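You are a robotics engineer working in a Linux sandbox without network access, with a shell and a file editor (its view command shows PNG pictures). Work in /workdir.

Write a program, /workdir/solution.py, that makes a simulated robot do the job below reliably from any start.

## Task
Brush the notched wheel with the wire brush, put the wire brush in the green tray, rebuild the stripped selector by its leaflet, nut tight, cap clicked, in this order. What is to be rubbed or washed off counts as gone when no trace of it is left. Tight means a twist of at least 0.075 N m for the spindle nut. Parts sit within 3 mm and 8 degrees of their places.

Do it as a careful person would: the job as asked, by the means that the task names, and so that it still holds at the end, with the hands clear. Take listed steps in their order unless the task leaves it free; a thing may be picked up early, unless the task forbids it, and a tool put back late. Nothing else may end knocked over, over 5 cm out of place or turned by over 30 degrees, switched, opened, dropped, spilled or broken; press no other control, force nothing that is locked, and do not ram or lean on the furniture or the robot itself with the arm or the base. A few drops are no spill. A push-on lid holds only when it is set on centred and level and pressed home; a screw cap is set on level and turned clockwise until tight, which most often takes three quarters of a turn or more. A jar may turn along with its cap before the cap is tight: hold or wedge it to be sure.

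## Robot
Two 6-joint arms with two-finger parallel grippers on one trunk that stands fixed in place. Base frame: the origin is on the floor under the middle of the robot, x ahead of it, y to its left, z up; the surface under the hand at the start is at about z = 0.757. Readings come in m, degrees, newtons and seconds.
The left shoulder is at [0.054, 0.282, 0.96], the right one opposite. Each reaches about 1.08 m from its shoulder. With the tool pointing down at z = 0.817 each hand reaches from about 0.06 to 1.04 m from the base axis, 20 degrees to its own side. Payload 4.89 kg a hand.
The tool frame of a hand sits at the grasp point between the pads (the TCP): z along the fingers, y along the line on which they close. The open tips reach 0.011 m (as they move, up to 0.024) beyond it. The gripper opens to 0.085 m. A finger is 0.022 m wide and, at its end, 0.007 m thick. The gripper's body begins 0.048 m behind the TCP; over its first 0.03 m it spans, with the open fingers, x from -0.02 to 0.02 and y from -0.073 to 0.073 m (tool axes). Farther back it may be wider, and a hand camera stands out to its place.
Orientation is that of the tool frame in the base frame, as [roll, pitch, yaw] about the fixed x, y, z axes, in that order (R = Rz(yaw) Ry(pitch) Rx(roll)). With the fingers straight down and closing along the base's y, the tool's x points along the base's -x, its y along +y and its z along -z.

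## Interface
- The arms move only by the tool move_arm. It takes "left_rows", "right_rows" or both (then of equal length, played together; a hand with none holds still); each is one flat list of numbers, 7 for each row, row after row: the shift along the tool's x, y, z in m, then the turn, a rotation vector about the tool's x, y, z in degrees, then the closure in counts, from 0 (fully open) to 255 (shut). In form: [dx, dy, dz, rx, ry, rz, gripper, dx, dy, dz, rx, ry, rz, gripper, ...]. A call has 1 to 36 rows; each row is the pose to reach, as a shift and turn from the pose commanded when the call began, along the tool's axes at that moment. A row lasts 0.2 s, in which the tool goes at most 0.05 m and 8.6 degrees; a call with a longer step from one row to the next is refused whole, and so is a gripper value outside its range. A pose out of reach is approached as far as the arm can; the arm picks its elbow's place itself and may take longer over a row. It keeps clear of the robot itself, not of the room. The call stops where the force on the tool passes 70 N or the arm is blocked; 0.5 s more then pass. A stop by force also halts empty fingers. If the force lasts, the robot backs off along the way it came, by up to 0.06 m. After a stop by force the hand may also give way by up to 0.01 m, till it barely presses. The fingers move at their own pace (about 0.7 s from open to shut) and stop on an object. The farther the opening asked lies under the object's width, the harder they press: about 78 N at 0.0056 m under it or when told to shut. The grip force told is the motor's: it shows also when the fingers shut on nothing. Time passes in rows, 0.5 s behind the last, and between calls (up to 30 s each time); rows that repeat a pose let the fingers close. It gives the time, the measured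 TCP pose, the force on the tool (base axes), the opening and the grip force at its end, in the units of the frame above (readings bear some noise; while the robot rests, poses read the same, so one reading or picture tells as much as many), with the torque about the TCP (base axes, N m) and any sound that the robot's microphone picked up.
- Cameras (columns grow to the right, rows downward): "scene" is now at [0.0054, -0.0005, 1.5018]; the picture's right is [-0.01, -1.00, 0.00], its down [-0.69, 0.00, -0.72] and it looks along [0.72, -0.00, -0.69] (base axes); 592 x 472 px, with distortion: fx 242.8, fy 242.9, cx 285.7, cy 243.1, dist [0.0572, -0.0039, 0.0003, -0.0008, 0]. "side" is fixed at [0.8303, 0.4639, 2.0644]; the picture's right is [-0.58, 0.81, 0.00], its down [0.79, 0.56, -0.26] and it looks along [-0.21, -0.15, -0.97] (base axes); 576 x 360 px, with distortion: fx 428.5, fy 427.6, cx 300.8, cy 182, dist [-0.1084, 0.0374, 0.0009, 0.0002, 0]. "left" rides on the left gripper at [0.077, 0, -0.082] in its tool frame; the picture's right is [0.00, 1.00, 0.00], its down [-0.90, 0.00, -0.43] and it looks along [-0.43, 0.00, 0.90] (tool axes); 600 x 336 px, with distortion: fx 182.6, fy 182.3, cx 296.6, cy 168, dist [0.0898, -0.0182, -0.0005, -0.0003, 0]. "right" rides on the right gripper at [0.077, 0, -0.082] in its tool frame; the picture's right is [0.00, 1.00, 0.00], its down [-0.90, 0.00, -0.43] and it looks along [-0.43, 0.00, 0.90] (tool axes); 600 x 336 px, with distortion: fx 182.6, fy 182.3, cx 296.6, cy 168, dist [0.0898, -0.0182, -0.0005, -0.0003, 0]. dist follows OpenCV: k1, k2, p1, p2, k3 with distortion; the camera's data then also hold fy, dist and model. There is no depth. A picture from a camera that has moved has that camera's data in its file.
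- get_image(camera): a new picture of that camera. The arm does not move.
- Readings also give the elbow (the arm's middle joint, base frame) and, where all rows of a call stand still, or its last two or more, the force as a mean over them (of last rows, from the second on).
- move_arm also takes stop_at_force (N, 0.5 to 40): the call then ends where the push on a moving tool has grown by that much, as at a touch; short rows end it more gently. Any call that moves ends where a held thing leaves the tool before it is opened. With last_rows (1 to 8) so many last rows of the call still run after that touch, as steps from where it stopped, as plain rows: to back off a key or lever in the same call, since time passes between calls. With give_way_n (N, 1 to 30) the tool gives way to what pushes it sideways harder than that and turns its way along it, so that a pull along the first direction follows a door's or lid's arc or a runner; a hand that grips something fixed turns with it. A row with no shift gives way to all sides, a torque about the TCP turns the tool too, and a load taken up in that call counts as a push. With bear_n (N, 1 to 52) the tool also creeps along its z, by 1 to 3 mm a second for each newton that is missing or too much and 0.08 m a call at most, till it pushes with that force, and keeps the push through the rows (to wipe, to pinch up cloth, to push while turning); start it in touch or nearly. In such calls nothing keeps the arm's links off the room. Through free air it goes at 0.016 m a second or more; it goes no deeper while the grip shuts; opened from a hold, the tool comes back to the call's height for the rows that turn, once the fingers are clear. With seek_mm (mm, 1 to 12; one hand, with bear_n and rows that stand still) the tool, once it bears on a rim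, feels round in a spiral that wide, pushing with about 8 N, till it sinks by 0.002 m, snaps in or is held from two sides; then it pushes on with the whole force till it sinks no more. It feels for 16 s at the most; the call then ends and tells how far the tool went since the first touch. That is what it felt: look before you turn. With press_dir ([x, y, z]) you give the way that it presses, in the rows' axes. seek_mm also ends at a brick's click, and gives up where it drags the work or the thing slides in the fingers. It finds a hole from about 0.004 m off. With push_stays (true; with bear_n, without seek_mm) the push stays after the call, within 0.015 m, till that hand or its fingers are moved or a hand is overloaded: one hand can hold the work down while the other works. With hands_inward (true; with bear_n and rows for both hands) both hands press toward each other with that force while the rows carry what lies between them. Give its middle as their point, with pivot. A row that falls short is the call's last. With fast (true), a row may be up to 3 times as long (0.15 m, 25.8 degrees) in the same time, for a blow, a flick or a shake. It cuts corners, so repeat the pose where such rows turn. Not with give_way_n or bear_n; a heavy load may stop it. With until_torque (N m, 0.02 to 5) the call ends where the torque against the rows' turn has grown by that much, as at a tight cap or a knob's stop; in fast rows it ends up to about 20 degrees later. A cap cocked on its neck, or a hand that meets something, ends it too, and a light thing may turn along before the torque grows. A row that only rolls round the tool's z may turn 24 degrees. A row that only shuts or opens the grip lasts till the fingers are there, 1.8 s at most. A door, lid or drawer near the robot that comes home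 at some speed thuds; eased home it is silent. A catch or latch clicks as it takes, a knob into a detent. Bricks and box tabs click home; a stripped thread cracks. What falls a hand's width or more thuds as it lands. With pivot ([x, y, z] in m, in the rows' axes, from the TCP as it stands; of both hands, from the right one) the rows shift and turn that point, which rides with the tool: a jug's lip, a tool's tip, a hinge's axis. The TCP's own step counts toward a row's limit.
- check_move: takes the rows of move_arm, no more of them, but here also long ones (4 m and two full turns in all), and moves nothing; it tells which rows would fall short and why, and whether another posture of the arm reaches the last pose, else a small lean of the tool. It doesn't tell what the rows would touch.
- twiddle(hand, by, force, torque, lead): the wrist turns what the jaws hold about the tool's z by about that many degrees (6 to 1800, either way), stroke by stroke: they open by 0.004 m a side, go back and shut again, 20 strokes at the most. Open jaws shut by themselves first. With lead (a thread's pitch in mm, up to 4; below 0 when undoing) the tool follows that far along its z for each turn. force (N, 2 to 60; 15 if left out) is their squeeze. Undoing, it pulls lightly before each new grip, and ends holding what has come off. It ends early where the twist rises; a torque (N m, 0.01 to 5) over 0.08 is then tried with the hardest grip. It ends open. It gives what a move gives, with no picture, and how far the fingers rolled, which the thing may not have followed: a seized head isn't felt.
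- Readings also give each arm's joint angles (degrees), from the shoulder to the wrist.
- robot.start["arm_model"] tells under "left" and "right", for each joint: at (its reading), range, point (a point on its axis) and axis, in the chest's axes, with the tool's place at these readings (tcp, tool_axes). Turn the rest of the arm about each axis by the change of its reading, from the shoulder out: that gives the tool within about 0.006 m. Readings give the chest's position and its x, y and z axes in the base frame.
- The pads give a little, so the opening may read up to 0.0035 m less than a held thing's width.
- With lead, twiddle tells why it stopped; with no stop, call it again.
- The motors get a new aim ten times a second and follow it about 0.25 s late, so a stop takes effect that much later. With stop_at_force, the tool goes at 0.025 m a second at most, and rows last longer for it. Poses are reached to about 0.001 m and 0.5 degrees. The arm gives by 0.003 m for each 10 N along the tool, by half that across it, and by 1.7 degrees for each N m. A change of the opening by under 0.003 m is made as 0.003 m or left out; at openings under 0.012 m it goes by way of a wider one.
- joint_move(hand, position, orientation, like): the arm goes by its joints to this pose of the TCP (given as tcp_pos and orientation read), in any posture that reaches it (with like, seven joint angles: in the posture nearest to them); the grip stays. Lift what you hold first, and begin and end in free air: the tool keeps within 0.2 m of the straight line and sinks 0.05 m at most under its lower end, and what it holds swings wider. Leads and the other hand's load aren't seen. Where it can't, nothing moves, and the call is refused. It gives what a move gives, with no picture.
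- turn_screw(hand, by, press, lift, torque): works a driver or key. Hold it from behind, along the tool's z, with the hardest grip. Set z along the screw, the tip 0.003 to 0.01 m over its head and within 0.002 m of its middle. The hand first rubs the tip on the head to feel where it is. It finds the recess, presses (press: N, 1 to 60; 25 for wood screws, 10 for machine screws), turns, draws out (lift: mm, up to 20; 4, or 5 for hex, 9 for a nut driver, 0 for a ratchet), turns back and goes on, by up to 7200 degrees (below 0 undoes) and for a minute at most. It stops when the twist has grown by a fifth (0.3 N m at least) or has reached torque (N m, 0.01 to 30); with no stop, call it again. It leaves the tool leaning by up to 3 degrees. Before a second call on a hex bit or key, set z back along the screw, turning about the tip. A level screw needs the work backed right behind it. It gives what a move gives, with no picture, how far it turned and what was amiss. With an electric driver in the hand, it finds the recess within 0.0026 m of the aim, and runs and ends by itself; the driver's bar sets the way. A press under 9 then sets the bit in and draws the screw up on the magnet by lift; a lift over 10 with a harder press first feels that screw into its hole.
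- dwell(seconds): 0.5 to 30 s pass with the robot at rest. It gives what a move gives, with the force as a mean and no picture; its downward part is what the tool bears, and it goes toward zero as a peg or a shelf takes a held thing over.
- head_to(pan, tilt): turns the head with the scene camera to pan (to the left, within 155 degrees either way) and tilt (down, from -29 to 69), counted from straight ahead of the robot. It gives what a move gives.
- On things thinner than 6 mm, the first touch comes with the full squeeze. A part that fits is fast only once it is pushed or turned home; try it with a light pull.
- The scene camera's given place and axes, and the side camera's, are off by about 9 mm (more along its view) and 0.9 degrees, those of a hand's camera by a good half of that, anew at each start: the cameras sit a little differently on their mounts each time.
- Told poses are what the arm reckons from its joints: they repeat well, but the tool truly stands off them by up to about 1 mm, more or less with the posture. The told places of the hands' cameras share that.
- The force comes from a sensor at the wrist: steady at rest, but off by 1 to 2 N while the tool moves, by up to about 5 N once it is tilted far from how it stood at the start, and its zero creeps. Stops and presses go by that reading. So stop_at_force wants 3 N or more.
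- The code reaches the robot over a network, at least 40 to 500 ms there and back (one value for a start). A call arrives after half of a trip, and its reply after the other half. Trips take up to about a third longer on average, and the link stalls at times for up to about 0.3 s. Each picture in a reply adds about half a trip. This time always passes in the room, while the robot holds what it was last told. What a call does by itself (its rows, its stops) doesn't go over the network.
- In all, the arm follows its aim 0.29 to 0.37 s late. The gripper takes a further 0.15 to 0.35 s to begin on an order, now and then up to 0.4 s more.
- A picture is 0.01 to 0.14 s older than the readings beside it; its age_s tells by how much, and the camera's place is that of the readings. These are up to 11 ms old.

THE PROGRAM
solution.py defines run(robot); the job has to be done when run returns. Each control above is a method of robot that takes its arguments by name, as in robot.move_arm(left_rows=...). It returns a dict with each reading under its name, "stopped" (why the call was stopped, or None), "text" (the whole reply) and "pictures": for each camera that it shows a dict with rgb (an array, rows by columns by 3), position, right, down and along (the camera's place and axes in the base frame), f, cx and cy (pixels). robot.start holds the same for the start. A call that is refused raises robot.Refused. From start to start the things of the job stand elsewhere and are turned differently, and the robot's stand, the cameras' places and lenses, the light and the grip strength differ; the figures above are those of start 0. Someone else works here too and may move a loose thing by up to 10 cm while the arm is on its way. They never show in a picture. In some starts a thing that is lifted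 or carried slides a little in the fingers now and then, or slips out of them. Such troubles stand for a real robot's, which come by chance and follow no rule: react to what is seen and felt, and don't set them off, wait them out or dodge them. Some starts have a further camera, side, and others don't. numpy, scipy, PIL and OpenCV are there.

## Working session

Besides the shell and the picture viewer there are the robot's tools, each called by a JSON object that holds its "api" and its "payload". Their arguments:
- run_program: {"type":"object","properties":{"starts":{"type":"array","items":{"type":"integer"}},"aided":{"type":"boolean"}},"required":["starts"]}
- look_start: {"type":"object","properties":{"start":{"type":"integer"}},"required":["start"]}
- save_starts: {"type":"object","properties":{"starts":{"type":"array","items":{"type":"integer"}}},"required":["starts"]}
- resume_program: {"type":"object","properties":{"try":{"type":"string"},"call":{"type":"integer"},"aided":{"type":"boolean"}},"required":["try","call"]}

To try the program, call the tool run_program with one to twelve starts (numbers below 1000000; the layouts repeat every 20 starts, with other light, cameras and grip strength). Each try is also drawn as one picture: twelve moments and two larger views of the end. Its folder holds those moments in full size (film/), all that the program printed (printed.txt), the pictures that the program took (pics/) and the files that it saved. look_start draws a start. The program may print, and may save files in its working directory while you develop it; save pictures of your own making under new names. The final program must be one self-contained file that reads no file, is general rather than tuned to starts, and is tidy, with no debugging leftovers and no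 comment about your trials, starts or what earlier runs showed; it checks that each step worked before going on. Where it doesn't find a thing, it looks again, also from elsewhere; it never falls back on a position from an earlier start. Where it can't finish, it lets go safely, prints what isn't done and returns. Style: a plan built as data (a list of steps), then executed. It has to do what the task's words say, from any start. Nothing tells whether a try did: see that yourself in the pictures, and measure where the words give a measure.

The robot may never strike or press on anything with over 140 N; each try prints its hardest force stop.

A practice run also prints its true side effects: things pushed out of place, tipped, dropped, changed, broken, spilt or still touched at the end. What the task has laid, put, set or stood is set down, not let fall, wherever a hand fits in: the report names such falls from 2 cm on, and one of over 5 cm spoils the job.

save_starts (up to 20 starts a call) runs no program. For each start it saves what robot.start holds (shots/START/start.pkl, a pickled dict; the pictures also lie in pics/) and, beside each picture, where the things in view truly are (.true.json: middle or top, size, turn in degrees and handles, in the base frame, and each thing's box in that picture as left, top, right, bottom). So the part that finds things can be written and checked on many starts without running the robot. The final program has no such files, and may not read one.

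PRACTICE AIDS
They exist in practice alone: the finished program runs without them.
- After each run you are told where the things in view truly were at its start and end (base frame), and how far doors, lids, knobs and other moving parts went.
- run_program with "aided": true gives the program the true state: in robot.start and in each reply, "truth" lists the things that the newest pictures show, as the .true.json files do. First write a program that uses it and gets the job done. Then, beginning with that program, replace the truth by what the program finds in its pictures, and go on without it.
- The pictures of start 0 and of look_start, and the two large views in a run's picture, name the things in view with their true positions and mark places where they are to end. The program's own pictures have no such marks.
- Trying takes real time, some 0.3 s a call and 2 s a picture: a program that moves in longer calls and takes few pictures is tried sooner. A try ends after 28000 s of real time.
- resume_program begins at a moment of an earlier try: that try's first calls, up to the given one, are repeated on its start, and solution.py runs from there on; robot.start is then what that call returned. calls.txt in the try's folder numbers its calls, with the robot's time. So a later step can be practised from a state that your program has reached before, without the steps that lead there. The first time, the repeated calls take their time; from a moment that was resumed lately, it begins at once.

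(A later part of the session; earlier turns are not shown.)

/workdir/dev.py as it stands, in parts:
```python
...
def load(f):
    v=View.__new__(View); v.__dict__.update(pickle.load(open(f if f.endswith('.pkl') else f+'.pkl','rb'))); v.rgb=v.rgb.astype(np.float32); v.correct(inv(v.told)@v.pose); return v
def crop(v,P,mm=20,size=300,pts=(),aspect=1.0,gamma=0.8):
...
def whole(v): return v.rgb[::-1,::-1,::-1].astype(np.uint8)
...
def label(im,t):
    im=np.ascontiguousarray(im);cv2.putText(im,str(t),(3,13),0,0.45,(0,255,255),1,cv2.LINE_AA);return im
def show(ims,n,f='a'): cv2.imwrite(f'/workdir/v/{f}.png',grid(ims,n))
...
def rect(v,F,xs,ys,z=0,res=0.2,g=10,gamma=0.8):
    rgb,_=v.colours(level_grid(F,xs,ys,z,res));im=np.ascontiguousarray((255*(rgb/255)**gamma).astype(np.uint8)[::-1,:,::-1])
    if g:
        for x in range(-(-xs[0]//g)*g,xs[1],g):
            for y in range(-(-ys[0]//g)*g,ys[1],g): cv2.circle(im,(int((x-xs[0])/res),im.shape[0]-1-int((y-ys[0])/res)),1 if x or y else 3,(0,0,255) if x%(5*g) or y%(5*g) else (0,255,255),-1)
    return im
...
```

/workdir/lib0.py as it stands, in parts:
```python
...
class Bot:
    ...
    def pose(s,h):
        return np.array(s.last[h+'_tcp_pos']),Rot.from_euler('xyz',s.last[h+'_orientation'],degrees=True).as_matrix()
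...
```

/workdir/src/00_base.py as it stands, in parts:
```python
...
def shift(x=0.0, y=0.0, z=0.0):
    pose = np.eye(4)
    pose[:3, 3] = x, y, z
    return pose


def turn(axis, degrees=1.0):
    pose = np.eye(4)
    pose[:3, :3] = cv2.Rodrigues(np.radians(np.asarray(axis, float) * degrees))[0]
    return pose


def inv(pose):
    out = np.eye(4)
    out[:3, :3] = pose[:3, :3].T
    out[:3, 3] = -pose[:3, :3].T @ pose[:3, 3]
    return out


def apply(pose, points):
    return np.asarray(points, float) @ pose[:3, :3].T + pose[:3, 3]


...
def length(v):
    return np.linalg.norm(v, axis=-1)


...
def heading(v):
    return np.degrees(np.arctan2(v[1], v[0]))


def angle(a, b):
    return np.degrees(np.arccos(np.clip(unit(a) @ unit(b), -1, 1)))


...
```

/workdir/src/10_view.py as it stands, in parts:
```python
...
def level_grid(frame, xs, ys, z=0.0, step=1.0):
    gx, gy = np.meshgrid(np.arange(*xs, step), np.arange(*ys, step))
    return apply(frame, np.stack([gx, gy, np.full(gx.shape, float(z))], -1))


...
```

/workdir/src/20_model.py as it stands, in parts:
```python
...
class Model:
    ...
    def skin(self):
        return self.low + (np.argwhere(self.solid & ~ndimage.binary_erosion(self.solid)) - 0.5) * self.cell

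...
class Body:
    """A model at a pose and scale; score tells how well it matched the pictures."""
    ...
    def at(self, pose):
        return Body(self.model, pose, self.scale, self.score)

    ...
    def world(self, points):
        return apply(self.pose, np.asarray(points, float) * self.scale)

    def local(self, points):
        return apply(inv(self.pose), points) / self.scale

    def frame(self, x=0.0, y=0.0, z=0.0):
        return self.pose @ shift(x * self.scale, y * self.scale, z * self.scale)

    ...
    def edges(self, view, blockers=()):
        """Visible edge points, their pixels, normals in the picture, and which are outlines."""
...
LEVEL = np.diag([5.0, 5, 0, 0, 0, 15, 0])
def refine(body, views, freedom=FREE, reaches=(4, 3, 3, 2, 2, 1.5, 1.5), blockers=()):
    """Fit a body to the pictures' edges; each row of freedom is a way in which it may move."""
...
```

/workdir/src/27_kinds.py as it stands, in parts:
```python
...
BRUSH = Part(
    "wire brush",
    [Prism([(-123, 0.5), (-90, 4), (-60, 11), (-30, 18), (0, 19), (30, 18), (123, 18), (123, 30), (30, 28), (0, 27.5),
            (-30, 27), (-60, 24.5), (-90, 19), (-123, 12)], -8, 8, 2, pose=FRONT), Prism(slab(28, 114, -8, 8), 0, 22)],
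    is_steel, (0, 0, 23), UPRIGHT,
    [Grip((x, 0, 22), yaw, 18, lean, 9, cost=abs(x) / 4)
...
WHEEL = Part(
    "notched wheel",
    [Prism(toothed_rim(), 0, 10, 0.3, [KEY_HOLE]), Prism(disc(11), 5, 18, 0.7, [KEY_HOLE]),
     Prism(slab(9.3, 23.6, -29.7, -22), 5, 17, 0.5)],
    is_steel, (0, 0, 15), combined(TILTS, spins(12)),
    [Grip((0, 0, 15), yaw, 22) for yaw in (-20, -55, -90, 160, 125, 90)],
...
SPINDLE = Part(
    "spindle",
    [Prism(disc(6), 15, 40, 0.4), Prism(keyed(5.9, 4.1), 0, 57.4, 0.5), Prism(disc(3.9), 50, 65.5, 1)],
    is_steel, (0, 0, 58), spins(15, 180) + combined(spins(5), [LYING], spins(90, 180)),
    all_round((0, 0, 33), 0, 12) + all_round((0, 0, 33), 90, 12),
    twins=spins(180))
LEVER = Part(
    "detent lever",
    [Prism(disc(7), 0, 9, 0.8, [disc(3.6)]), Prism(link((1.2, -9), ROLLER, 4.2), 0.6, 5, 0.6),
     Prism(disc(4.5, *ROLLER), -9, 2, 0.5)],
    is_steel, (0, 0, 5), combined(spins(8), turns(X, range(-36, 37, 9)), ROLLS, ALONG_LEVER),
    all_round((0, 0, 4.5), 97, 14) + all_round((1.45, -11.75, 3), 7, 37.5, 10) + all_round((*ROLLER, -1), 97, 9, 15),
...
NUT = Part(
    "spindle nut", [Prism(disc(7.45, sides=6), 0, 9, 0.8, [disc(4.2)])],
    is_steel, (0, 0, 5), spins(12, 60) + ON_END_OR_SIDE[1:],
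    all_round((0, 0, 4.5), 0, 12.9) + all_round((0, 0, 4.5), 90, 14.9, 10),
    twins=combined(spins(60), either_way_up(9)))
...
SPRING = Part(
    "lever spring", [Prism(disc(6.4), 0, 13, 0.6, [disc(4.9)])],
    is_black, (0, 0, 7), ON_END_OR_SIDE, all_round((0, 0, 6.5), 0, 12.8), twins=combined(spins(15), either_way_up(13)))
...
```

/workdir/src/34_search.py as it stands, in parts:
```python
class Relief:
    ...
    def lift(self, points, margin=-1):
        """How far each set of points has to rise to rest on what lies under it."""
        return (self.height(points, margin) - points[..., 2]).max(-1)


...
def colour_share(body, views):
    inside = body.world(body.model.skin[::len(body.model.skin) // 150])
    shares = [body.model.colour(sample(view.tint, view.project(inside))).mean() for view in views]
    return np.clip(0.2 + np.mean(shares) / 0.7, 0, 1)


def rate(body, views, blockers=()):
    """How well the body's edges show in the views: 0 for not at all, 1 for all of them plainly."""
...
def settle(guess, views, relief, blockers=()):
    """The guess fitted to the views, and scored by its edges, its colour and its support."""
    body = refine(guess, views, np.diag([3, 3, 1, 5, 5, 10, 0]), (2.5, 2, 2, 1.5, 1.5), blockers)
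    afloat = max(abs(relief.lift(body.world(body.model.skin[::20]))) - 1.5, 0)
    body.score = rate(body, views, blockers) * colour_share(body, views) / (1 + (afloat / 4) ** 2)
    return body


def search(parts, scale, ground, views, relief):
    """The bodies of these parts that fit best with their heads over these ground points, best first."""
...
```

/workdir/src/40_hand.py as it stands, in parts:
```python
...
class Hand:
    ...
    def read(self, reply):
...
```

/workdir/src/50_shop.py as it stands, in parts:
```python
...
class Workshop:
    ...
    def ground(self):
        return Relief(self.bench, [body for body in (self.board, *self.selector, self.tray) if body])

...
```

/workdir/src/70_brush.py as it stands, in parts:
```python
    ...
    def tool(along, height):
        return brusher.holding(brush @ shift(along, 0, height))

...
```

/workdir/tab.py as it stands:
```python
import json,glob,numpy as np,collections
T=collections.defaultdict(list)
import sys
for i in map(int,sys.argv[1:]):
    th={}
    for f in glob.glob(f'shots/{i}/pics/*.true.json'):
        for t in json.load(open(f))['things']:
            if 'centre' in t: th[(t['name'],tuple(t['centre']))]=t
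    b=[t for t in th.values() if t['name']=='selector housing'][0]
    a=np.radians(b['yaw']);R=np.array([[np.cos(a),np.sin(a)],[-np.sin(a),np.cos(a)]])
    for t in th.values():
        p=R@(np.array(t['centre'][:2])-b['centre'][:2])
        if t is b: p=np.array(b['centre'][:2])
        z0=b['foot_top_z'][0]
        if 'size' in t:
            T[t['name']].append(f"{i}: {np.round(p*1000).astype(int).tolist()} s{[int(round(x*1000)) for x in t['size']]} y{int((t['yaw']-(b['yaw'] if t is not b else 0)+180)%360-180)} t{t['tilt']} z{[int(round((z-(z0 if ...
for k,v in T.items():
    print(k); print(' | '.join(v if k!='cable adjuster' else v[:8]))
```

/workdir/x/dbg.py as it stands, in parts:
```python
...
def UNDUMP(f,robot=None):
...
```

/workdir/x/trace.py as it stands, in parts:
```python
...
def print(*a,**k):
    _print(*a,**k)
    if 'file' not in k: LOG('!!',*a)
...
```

View /workdir/v/a.png

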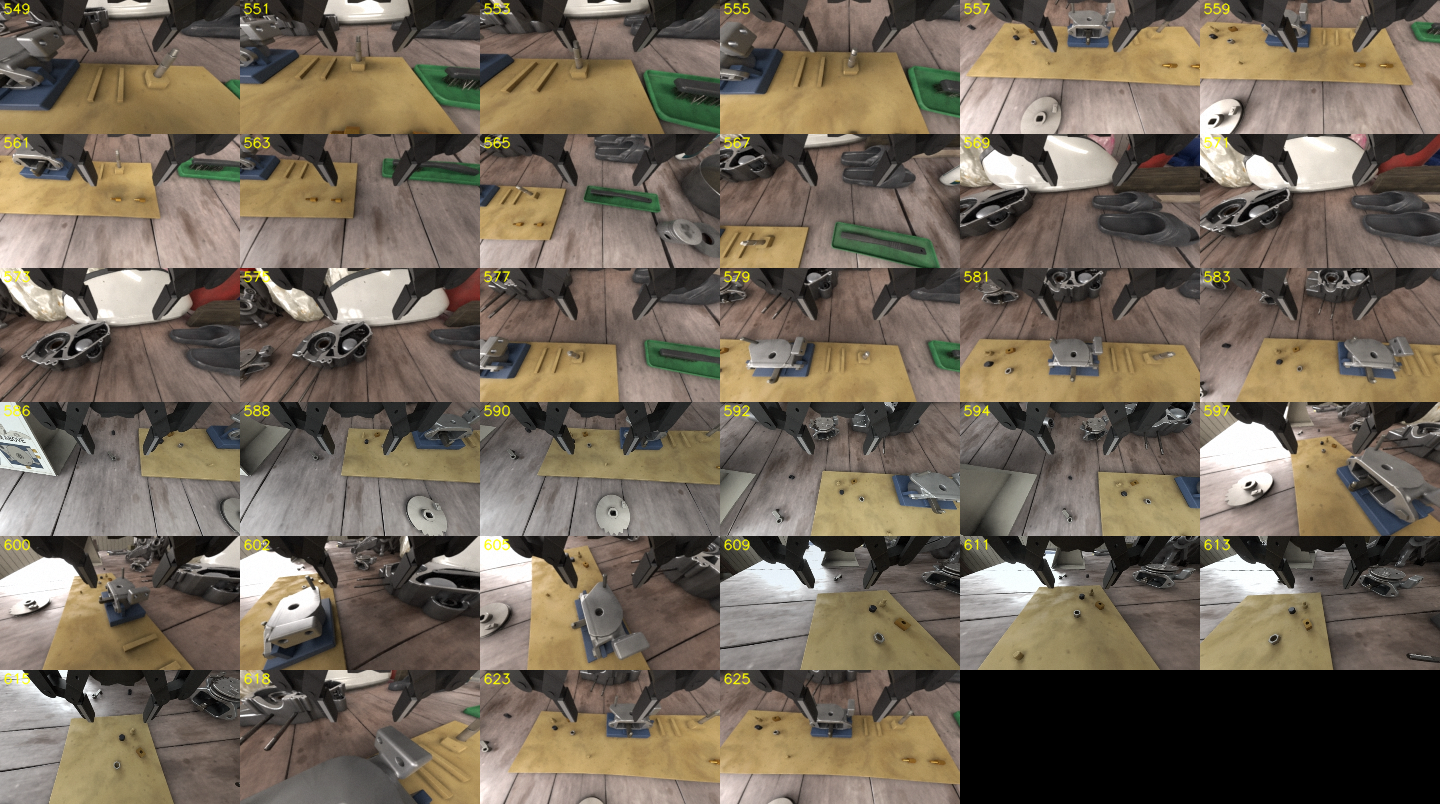

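```bash
cd /workdir && cat > t.py <<'E'
exec(open('dev.py').read())
R='runs/020_start5/'
shop=UNDUMP(R+'c_5_484_1023.2.p')
ims=[];last={}
for f in sorted(glob.glob(R+'p0*.pkl')):
    n=int(f[-8:-4])
    if n>640: break
    d=pickle.load(open(f,'rb'))
    for t in d.get('truth') or []:
        if 'centre' in t:
            c=apply(inv(shop.housing.pose),np.array(t['centre'])*1000);nm=t['name']
            if 'adjuster' in nm: continue
            if nm in last and length(last[nm][1]-c)>1.5 and n>430: print(n,nm,'since',last[nm][0],last[nm][1].round(0),c.round(0),t.get('yaw'))
            last[nm]=n,c
    if 463<=n<=513:
        v=load(f); p=inv(shop.housing.pose)@v.tool
        print(n,v.hand,p[:3,3].round(0))
        ims.append(label(cv2.resize(whole(v),None,fx=.4,fy=.4),n))
show(ims,6)
E
python3 t.py; sed -n 478,495p runs/020_start5/calls.txt
```

```text
449 shift arm since 441 [  80. -100.    9.] [  81. -102.    9.] 72.0
465 shift arm since 458 [  81. -102.    9.] [-72.  92. 121.] -119.0
465 right [-79.  69. 131.]
467 shift arm since 465 [-72.  92. 121.] [ -0.   3. 133.] -119.0
467 right [ -7. -19. 141.]
469 shift arm since 467 [ -0.   3. 133.] [108.  39. 121.] -118.0
469 right [102.  17. 131.]
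471 shift arm since 469 [108.  39. 121.] [22. 81. 85.] -118.0
471 right [ 17.  62. 101.]
477 shift arm since 471 [22. 81. 85.] [ -0. -54.  36.] -102.0
477 right [ -1. -73.  54.]
487 shift arm since 477 [ -0. -54.  36.] [  0. -19.  32.] -103.0
487 right [101.  41. 100.]
489 right [195.   6. 107.]
491 rubber clog since 429 [613. 354.  24.] [625. 241.  24.] -107.0
491 right [260.  79. 100.]
493 right [177.  74.  67.]
495 right [ 94. -54. 118.]
497 right [194. -52. 118.]
499 right [293. -53. 118.]
501 right [292.  87. 117.]
503 right [193.  86. 118.]
505 right [ 93.  86. 118.]
507 right [136.  96.  56.]
509 right [170.  32.  64.]
511 right [242.  39.  55.]
513 right [190.  72.  53.]
541 selector spindle since 539 [194.  11.  30.] [197.  10.  30.] -101.0
543 wire brush since 541 [493. -41.   9.] [495. -42.   9.] 82.0
543 shift arm since 541 [  0. -19.  32.] [ 55. -38.  32.] -106.0
543 selector spindle since 541 [197.  10.  30.] [253. -21.  30.] -94.0
543 brass shoe since 541 [-174.   18.    5.] [-117.   10.    5.] -79.0
543 green tray since 541 [493. -44.  -2.] [495. -44.  -2.] -99.0
543 selector housing since 541 [-0.  1. 42.] [ 56. -17.  42.] -105.0
543 selector parts board since 541 [  9. -42.   5.] [ 63. -61.   5.] -106.0
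545 wire brush since 543 [495. -42.   9.] [559. -20.   9.] 72.0
545 shift arm since 543 [ 55. -38.  32.] [119. -10.  32.] -103.0
545 selector spindle since 543 [253. -21.  30.] [316.  20.  30.] -91.0
545 brass shoe since 543 [-117.   10.    5.] [-57.  27.   5.] -75.0
545 green tray since 543 [495. -44.  -2.] [559. -22.  -2.] -108.0
545 selector housing since 543 [ 56. -17.  42.] [119.  11.  42.] -102.0
545 selector parts board since 543 [ 63. -61.   5.] [129. -32.   5.] -102.0
551 selector spindle since 549 [316.  20.  30.] [314.  19.  30.] -90.0
553 wire brush since 551 [559. -20.   9.] [586. -10.   9.] 69.0
553 shift arm since 551 [119. -10.  32.] [143.   2.  32.] -102.0
553 selector spindle since 551 [314.  19.  30.] [340.  36.  30.] -105.0
553 brass shoe since 551 [-56.  27.   5.] [-33.  34.   5.] -74.0
553 green tray since 551 [559. -22.  -2.] [585. -11.  -2.] -111.0
553 selector housing since 551 [120.  11.  42.] [144.  23.  42.] -101.0
553 selector parts board since 551 [129. -32.   5.] [155. -19.   5.] -101.0
553 rubber clog since 553 [625. 241.  24.] [613. 354.  24.] -107.0
555 selector spindle since 553 [340.  36.  30.] [338.  36.  30.] -106.0
555 rubber clog since 553 [613. 354.  24.] [625. 241.  24.] -107.0
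557 shift arm since 555 [143.   2.  32.] [ 66. -28.  32.] -105.0
557 selector spindle since 555 [338.  36.  30.] [261.  -7.  30.] -116.0
557 brass shoe since 555 [-33.  34.   5.] [-107.   15.    5.] -78.0
557 spindle nut since 537 [-156.  -30.    4.] [-90. -33.   4.] 133.0
557 black pivot cap since 537 [-210.  -15.    5.] [-145.  -17.    5.] -46.0
557 selector parts board since 555 [155. -19.   5.] [ 75. -51.   5.] -104.0
557 selector housing since 555 [144.  23.  42.] [67. -8. 42.] -104.0
567 rubber clog since 567 [625. 241.  24.] [613. 354.  24.] -107.0
569 rubber clog since 567 [613. 354.  24.] [625. 241.  24.] -107.0
569 rubber clog since 569 [625. 241.  24.] [613. 354.  24.] -107.0
571 rubber clog since 569 [613. 354.  24.] [625. 241.  24.] -107.0
571 rubber clog since 571 [625. 241.  24.] [613. 354.  24.] -107.0
573 rubber clog since 571 [613. 354.  24.] [625. 241.  24.] -107.0
478 1007.6 s move_arm
479 1015.7 s move_arm
480 1017.0 s move_arm
481 1018.4 s move_arm
482 1019.9 s move_arm
483 1021.8 s move_arm
484 1023.2 s dwell
485 1024.8 s move_arm
486 1026.7 s move_arm
487 1027.2 s get_image
488 1029.1 s move_arm
489 1029.5 s get_image
490 1031.6 s move_arm
491 1031.9 s get_image
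492 1033.9 s move_arm
493 1034.3 s get_image
494 1038.4 s move_arm
495 1038.7 s get_image
```

View /workdir/v/a.png

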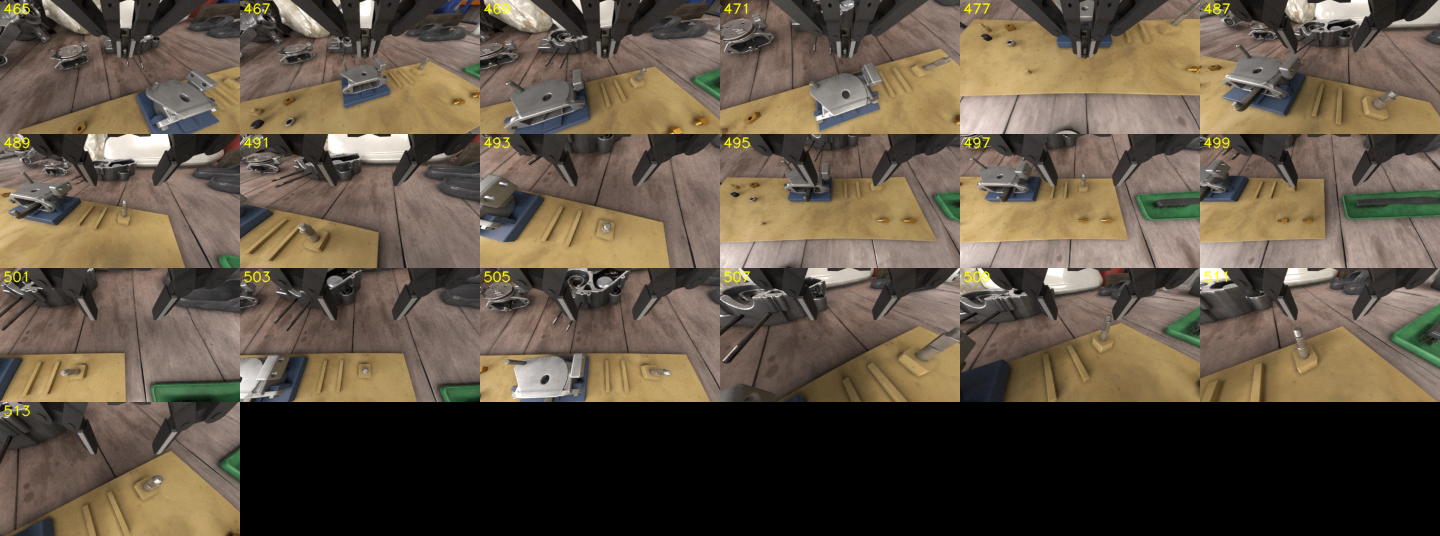

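```bash
cd /workdir
cat > t.py <<'E'
exec(open('dev.py').read())
R='runs/020_start5/'
shop=UNDUMP(R+'c_5_484_1023.2.p')
vs=[load(R+'p%04d'%n) for n in (487,489,491,493)]
b=[b for b in shop.loose if b.model is SPINDLE][0]
g=shop.ground()
print([ (t['name'],apply(inv(shop.housing.pose),np.array(t['centre'])*1000),t.get('yaw'),t.get('tilt')) for t in vs[0].truth if 'spindle' in t['name'] and 'centre' in t])
def rep(b): 
    p=inv(shop.housing.pose)@b.pose
    print(p[:3,3],heading(p[:3,0]),angle(p[:3,2],Z),'L',b.likeness,'rate',rate(b,vs),'col',colour_share(b,vs),'lift',g.lift(b.world(b.model.skin[::20])))
s=settle(b,vs,g);rep(b);rep(s)
r=search([SPINDLE],shop.scale,level_grid(shift(*b.middle),(-9,9),(-9,9),0,6).reshape(-1,3),vs,g)
for x in r[:5]: rep(x)
show([crop(v,b.world((0,0,40)),35,350,pts) for pts in ([],None) for v in vs for pts in [pts if pts==[] else [s.edges(v)[0]]]],4)
E
python3 t.py
```

```text
[('selector spindle', array([194.6 ,   9.66,  30.06]), -102.0, 0), ('spindle nut', array([-155.87,  -30.24,    4.06]), 136.0, 0)]
[194.61   9.69   0.  ] 0.10150781896839871 0.0 L 0.0 rate 0.1594136555545498 col 1.0 lift -0.6017883482760453
[195.13  10.27   0.24] -1.6573876086314405 0.2786549875628796 L 0.8093069133705739 rate 0.2174452845321219 col 1.0 lift -0.8214567119429148
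[195.09  10.53   1.33] -83.69140642505089 0.4024699977143769 L 0.8294473895485118 rate 0.22518883109096627 col 1.0 lift -1.9091935523576922
[195.03  10.45  -0.25] 178.11371413375528 0.4489875693397302 L 0.7886495030368378 rate 0.21189503357848982 col 1.0 lift -0.3113621557604347
[195.21  10.4    1.28] -141.28797770740601 0.2589530096573175 L 0.738650856854721 rate 0.20009791563202142 col 1.0 lift -1.8632354390992987
[195.48  10.16   0.64] 132.51360909553324 0.6764279978666337 L 0.7226977656838942 rate 0.1941750634939985 col 1.0 lift -1.1772500480724375
[193.14  11.28   1.1 ] -168.55683226442915 1.067812326382094 L 0.04887980848071315 rate 0.1601541433972315 col 1.0 lift 14.883406436284417
```

View /workdir/v/a.png

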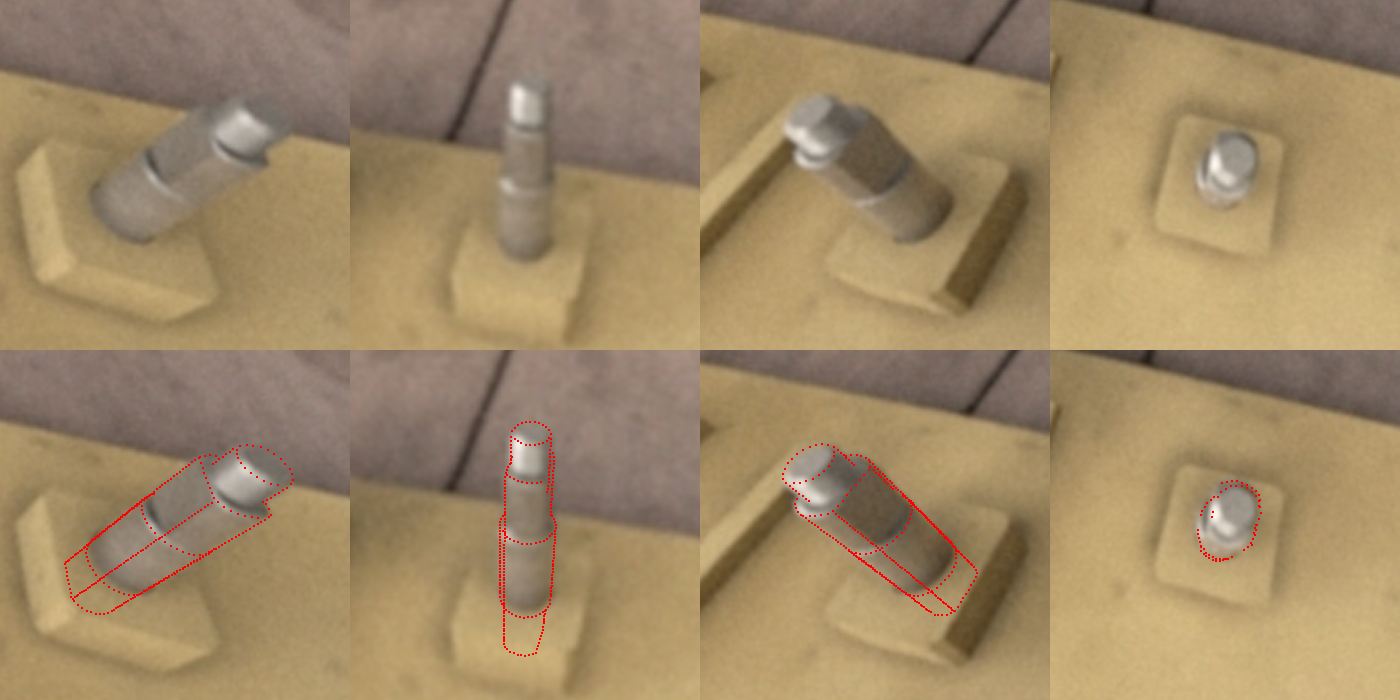

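```bash
cd /workdir && cut -c1-170 runs/020_start0/log.txt | sed -n 1,34p; python3 tab.py 0 | cut -c1-400; cat > t.py <<'E'
exec(open('dev.py').read())
R='runs/020_start0/'
shop=UNDUMP(glob.glob(R+'c_2_*')[0])
fs=sorted(glob.glob(R+'p0*.pkl'));vs=[load(f) for f in fs if 94<int(f[-8:-4])<=106]
b=[b for b in shop.loose if b.model is BRUSH][0]
t=[t for t in vs[0].truth if 'brush' in t['name'] and 'centre' in t][0];print(t)
tb=Body(BRUSH,shift(*np.array(t['centre'][:2])*1000,shop.bench)@turn(Z,t['yaw']),shop.scale)
show([label(crop(v,tb.middle,170,600,[b.edges(v)[0][::2]],aspect=.56),v.id) for v in vs[-4:]],2)
E
python3 t.py
```

```text
[0|0|c0] STEP 0 map the bench
[54|94|c16] STEP 1 find the parts
[93|140|c35]  along brush L1.61 [212.5 203.9   4.7] y-173 t2 rev 1.42
[93|140|c37]  along brush L0.72 [216.6 198.3   5.6] y-169 t2 rev 0.65
[93|140|c39]  along brush L0.79 [571.  199.6   5.9] y-13 t1 rev 0.73
[93|140|c40]  along brush L0.66 [102.5 168.6   6.1] y-162 t1 rev 0.65
[104|178|c42]  along brush L1.53 [111.9 187.7   5.3] y8 t3 rev 1.37
[113|192|c61]  search spindle L0.87 [362.2 -73.7  -3.3] y-168 t89 | arm 0.75 t90 | lever 0.65 t90
[123|225|c68]  search spindle L0.73 [142.3  47.3   4.4] y-114 t92 | arm 0.40 t180 | arm 0.38 t90
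[132|241|c76]  search spindle L0.90 [167.  122.8  -5.2] y-0 t90 | arm 0.74 t90 | lever 0.68 t90
[142|258|c87]  search wheel L1.47 [130.1   3.8  17.7] y162 t0 | spindle 0.83 t90 | arm 0.53 t180
[151|279|c91]  search shoe L1.94 [  64.6 -125.2    5.9] y101 t1 | shoe 1.12 t90
[160|291|c100]  search arm L2.16 [ -38.4 -129.    10.2] y117 t0 | arm 1.34 t180 | spindle 1.22 t90
[170|310|c104]  search nut L1.34 [-164.1  -56.9    5. ] y142 t2 | cap 0.70 t0 | lever 0.61 t180
[178|322|c107]  search cap L1.68 [-183.1   16.1    5.1] y90 t1 | cap 0.87 t90 | spring 0.79 t0
[187|334|c112]  search spring L1.29 [-262.7  -52.8    6.9] y90 t0 | cap 0.97 t0 | spring 0.61 t90
[196|352|c116]  search adjuster L1.73 [204.4 -99.    6.1] y0 t2 | shoe 0.71 t90 | shoe 0.51 t0
[204|363|c120]  search adjuster L1.61 [269.5 -98.6   6.1] y0 t2 | shoe 0.49 t90
[212|374|c122]  search lever L0.29 [ 220.1 -237.5    0.7] y-97 t92 | spring 0.24 t90 | nut 0.24 t90
[224|393|c129]  search arm L0.63 [74.4 47.9 16.5] y-147 t84 | spindle 0.46 t90 | lever 0.42 t90
[233|414|c140]  search arm L1.10 [328.7  22.9   0.7] y95 t89 | spindle 0.89 t90 | lever 0.62 t90
[242|438|c146]  search lever L0.99 [-229.2   37.3    5.4] y-88 t21 | lever 0.86 t180 | spindle 0.86 t90
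[251|455|c156]  search spindle L0.99 [-110.   108.6   -4. ] y5 t91 | arm 0.87 t90 | lever 0.64 t90
[260|475|c163]  search spindle L0.96 [-305.7    0.7   -2.1] y-179 t90 | arm 0.67 t90 | lever 0.63 t90
[261|482|c163] STEP 2 brush the notched wheel
[272|495|c164]  confirm wheel L1.51 [130.2   3.9  16.5] y162 t0 was wheel L1.47 [130.1   3.8  16.5] y161 t0
[280|507|c166]  along brush L0.99 [214.1 203.2   4.6] y9 t4 rev 0.95
[280|507|c166]  confirm None was brush L1.53 [111.9 187.7   5.3] y8 t3
[294|531|c174]  along brush L1.71 [233.2 203.8   6.4] y-174 t1 rev 0.89
[294|531|c175]  along brush L0.48 [238.5 216.1   6.4] y-161 t1 rev 0.45
[294|531|c177]  along brush L1.41 [241.4 208.1   7.4] y4 t8 rev 1.09
[294|531|c178]  along brush L0.47 [-17.1 211.4   5.7] y70 t5 rev 0.38
[303|554|c180]  along brush L1.51 [130.4 190.5   5.4] y7 t3 rev 1.30
[312|572|c183]  along brush L2.00 [235.5 204.3   6.6] y-172 t5 rev 1.56
wire brush
0: [234,202] s[247,20,30] y-173 t0 z[-9,21]
notched wheel
0: [129,2] s[77,77,18] y-180 t0 z[8,26]
shift arm
0: [-39,-131] s[22,65,19] y117 t0 z[0,19]
selector spindle
0: [209,10] s[12,12,65] y0 t0 z[0,66]
lever spring
0: [-263,-55] s[13,13,13] y-140 t0 z[0,13]
detent lever
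0: [-228,35] s[15,37,18] y-89 t18 z[-9,20]
brass shoe
0: [65,-127] s[18,12,10] y102 t0 z[0,10]
cable adjuster
0: [206,-100] s[13,11,28] y90 t90 z[0,11] | 0: [270,-100] s[13,11,28] y90 t90 z[0,11]
spindle nut
0: [-164,-59] s[15,13,9] y-98 t0 z[0,9]
black pivot cap
0: [-184,14] s[14,14,10] y111 t0 z[0,10]
selector housing
0: [723,183] s[124,86,90] y-88 t0 z[766,856]
selector parts board
0: [10,-46] s[620,200,28] y0 t0 z[-9,19]
green tray
0: [509,-59] s[300,80,14] y7 t0 z[-9,5]
{'name': 'wire brush', 'centre': [0.933, -0.044, 0.772], 'size': [0.247, 0.02, 0.03], 'yaw': 99.0, 'tilt': 0, 'foot_top_z': [0.757, 0.787]}
```

View /workdir/v/a.png

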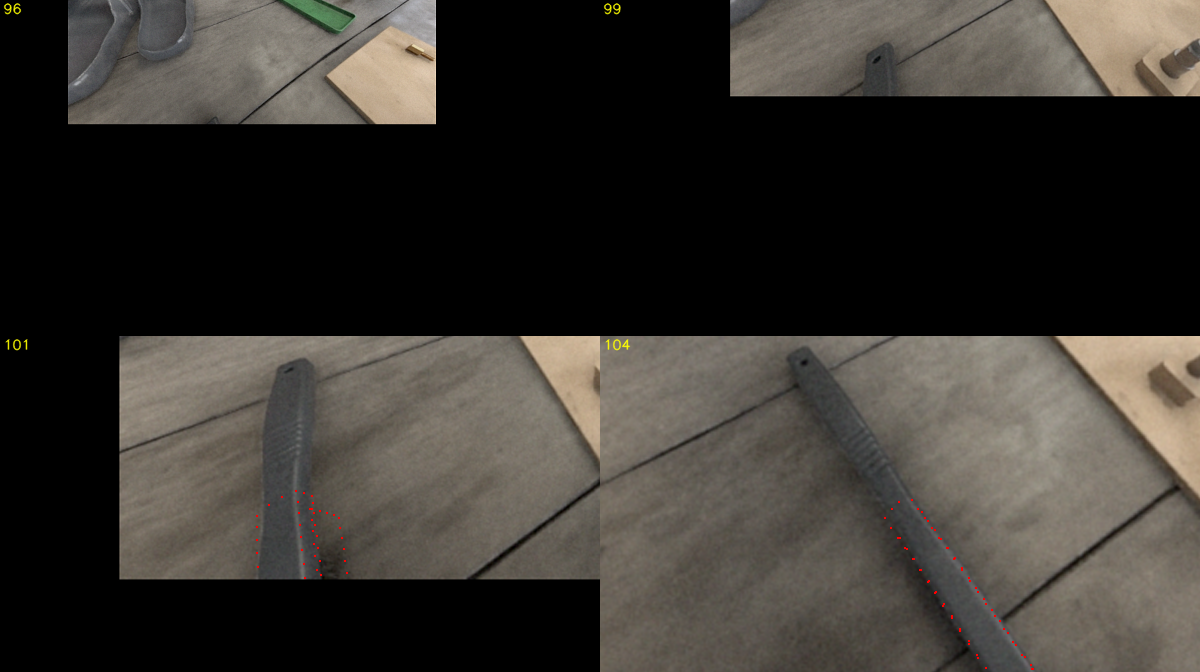

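```bash
cd /workdir && cat > t.py <<'E'
exec(open('dev.py').read())
R='runs/020_start5/'
shop=UNDUMP(glob.glob(R+'c_2_*')[0])
fs=sorted(glob.glob(R+'p0*.pkl'));vs=[load(f) for f in fs if 280<int(f[-8:-4])<=288 or 329<int(f[-8:-4])<=337]
t=[t for t in vs[0].truth if 'brush' in t['name'] and 'centre' in t][0];print(t,shop.scale)
tb=Body(BRUSH,shift(*np.array(t['centre'][:2])*1000,shop.bench)@turn(Z,t['yaw']),shop.scale)
tb=refine(tb,vs[:4],LEVEL)
F=tb.pose@np.diag([shop.scale]*3+[1])
ims=[]
for v in vs[:4]:
    print(tb.local(v.eye))
    im=rect(v,F,(-140,140),(-30,30),26,0.25,10,0.6)
    P=tb.local(tb.edges(v)[0]);e=tb.local(v.eye);Q=e+(P-e)*(26-e[2])/(P[:,2:]-e[2])
    for q in Q: cv2.circle(im,(int((q[0]+140)*4),int(239-(q[1]+30)*4)),1,(0,255,0),-1)
    ims.append(im)
show(ims,1)
E
python3 t.py
```

```text
{'name': 'wire brush', 'centre': [0.548, -0.003, 0.778], 'size': [0.229, 0.019, 0.028], 'yaw': -102.0, 'tilt': 0, 'foot_top_z': [0.764, 0.793]} 0.9257828580348643
[ -59.96 -161.74  202.49]
[ 115.52 -146.16  204.26]
[154.72  24.53 205.79]
[  5.11 -19.23 203.71]
```

View /workdir/v/a.png

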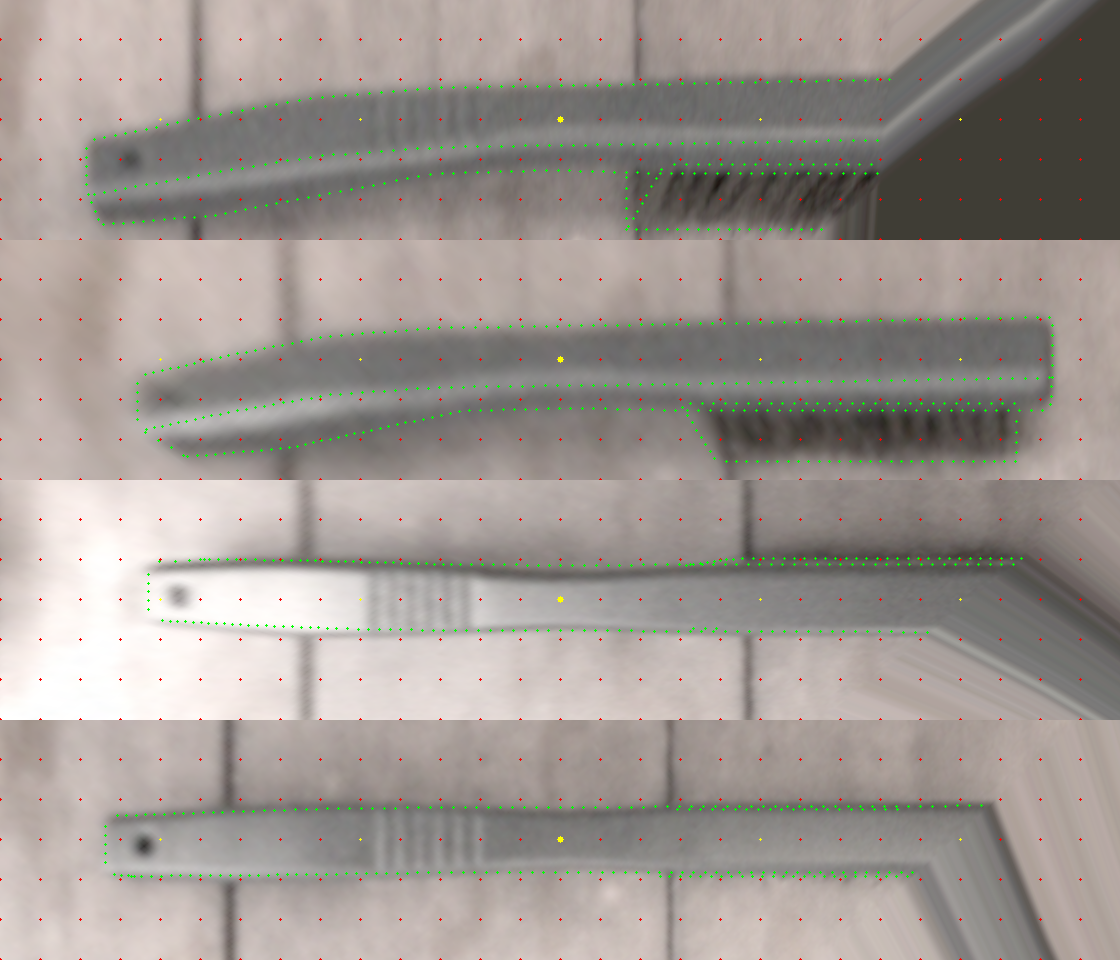

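```bash
cd /workdir && cat > t.py <<'E'
exec(open('dev.py').read())
R='runs/020_start0/'
shop=UNDUMP(glob.glob(R+'c_2_*')[0]);g=shop.ground()
fs=sorted(glob.glob(R+'p0*.pkl'))
ims=[]
for n,part,xy in((242,LEVER,(-229,37)),(170,NUT,(-164,-57)),(187,SPRING,(-263,-53)),(142,WHEEL,(130,4))):
    vs=[load(f) for f in fs if int(f[-8:-4])<=n and int(f[-8:-4])>n-12][-4:]
    rr=18 if part is LEVER else 6
    r=search([part],shop.scale,level_grid(shop.housing.frame(*xy),(-rr,rr),(-rr,rr),0,6).reshape(-1,3),vs,g)
    b=r[0];print(part.name,b.likeness,rate(b,vs),colour_share(b,vs),g.lift(b.world(b.model.skin[::20])),[round(rate(b,[v]),2) for v in vs],[round(length(v.eye-b.middle)) for v in vs])
    ims+=[crop(v,b.middle,part.radius*1.3,180,pts) for v in vs for pts in([],[b.edges(v)[0]])]
show(ims,8)
E
python3 t.py
```

```text
detent lever 0.9915810081901899 0.30179246766758827 1.0 0.3780843141163359 [np.float64(0.24), np.float64(0.4), np.float64(0.25), np.float64(0.3)] [132, 137, 141, 139]
spindle nut 1.3370632213037206 0.5363889039273627 1.0 -0.9668821080513226 [np.float64(0.64), np.float64(0.49), np.float64(0.47), np.float64(0.44)] [133, 130, 129, 138]
lever spring 1.2926218484273209 0.5104281020794355 1.0 -0.9685243076029337 [np.float64(0.49), np.float64(0.5), np.float64(0.43), np.float64(0.57)] [124, 128, 127, 153]
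notched wheel 1.4654570506099673 0.37649286408128624 1.0 -1.3907411779041468 [np.float64(0.36), np.float64(0.39), np.float64(0.35), np.float64(0.38)] [146, 168, 138, 121]
```

View /workdir/v/a.png

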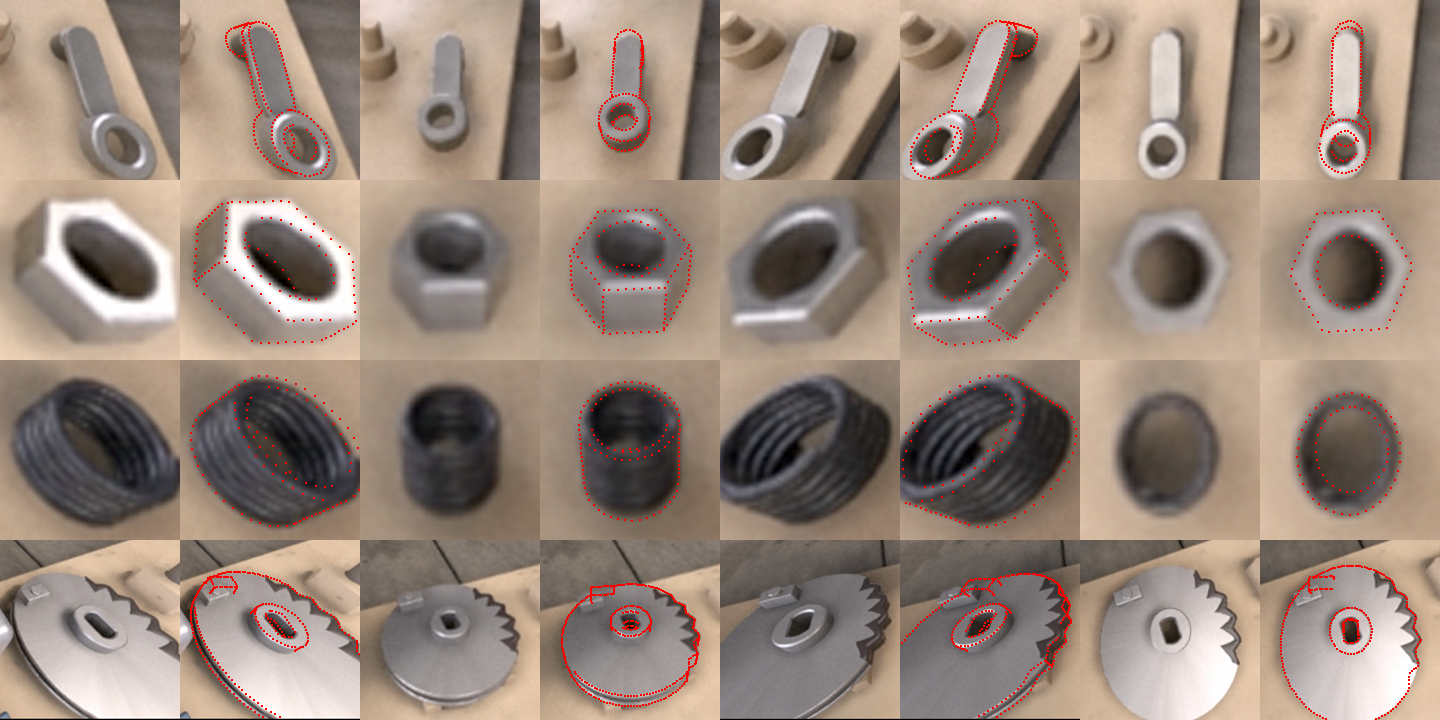

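```bash
cd /workdir && cat > t.py <<'E'
exec(open('dev.py').read())
R='runs/020_start5/'
ld=UNDUMP(R+'h0365.p')
fs=sorted(glob.glob(R+'p0*.pkl'))
vs=[load(f) for f in fs if 360<int(f[-8:-4])<=400]
print([v.id for v in vs]);print([t for t in vs[-1].truth if 'wheel' in t['name']],[t for t in vs[0].truth if 'wheel' in t['name']])
ims=[]
for v in (vs[0],vs[-1]):
    b=ld.at(v.tool@ld.pose)
    ims+=[whole(v),crop(v,b.world((-30,0,10)),40,600,[b.edges(v)[0][::2]],aspect=.56)]
show(ims,2)
E
python3 t.py
```

```text
[364, 365, 399]
[{'name': 'notched wheel', 'centre': [0.579, -0.001, 0.819], 'size': [0.071, 0.071, 0.017], 'yaw': 77.0, 'tilt': 43, 'foot_top_z': [0.788, 0.85]}, {'name': 'selector wheel', 'centre': [1.02, 0.084, 0.809], 'handles': [[1.024, 0.085, 0.812]], 'moves': 'turns', 'axis': [0.0, 0.0, 1.0], 'pivot': [1.024, 0.085, 0.812], 'now': 0.0, 'shut_open': [-36.0, 36.0]}] [{'name': 'notched wheel', 'centre': [0.579, -0.003, 0.82], 'size': [0.071, 0.071, 0.017], 'yaw': 78.0, 'tilt': 45, 'foot_top_z': [0.789, 0.852]}, {'name': 'selector wheel', 'centre': [1.02, 0.084, 0.809], 'handles': [[1.024, 0.085, 0.812]], 'moves': 'turns', 'axis': [0.0, 0.0, 1.0], 'pivot': [1.024, 0.085, 0.812], 'now': 0.0, 'shut_open': [-36.0, 36.0]}]
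```

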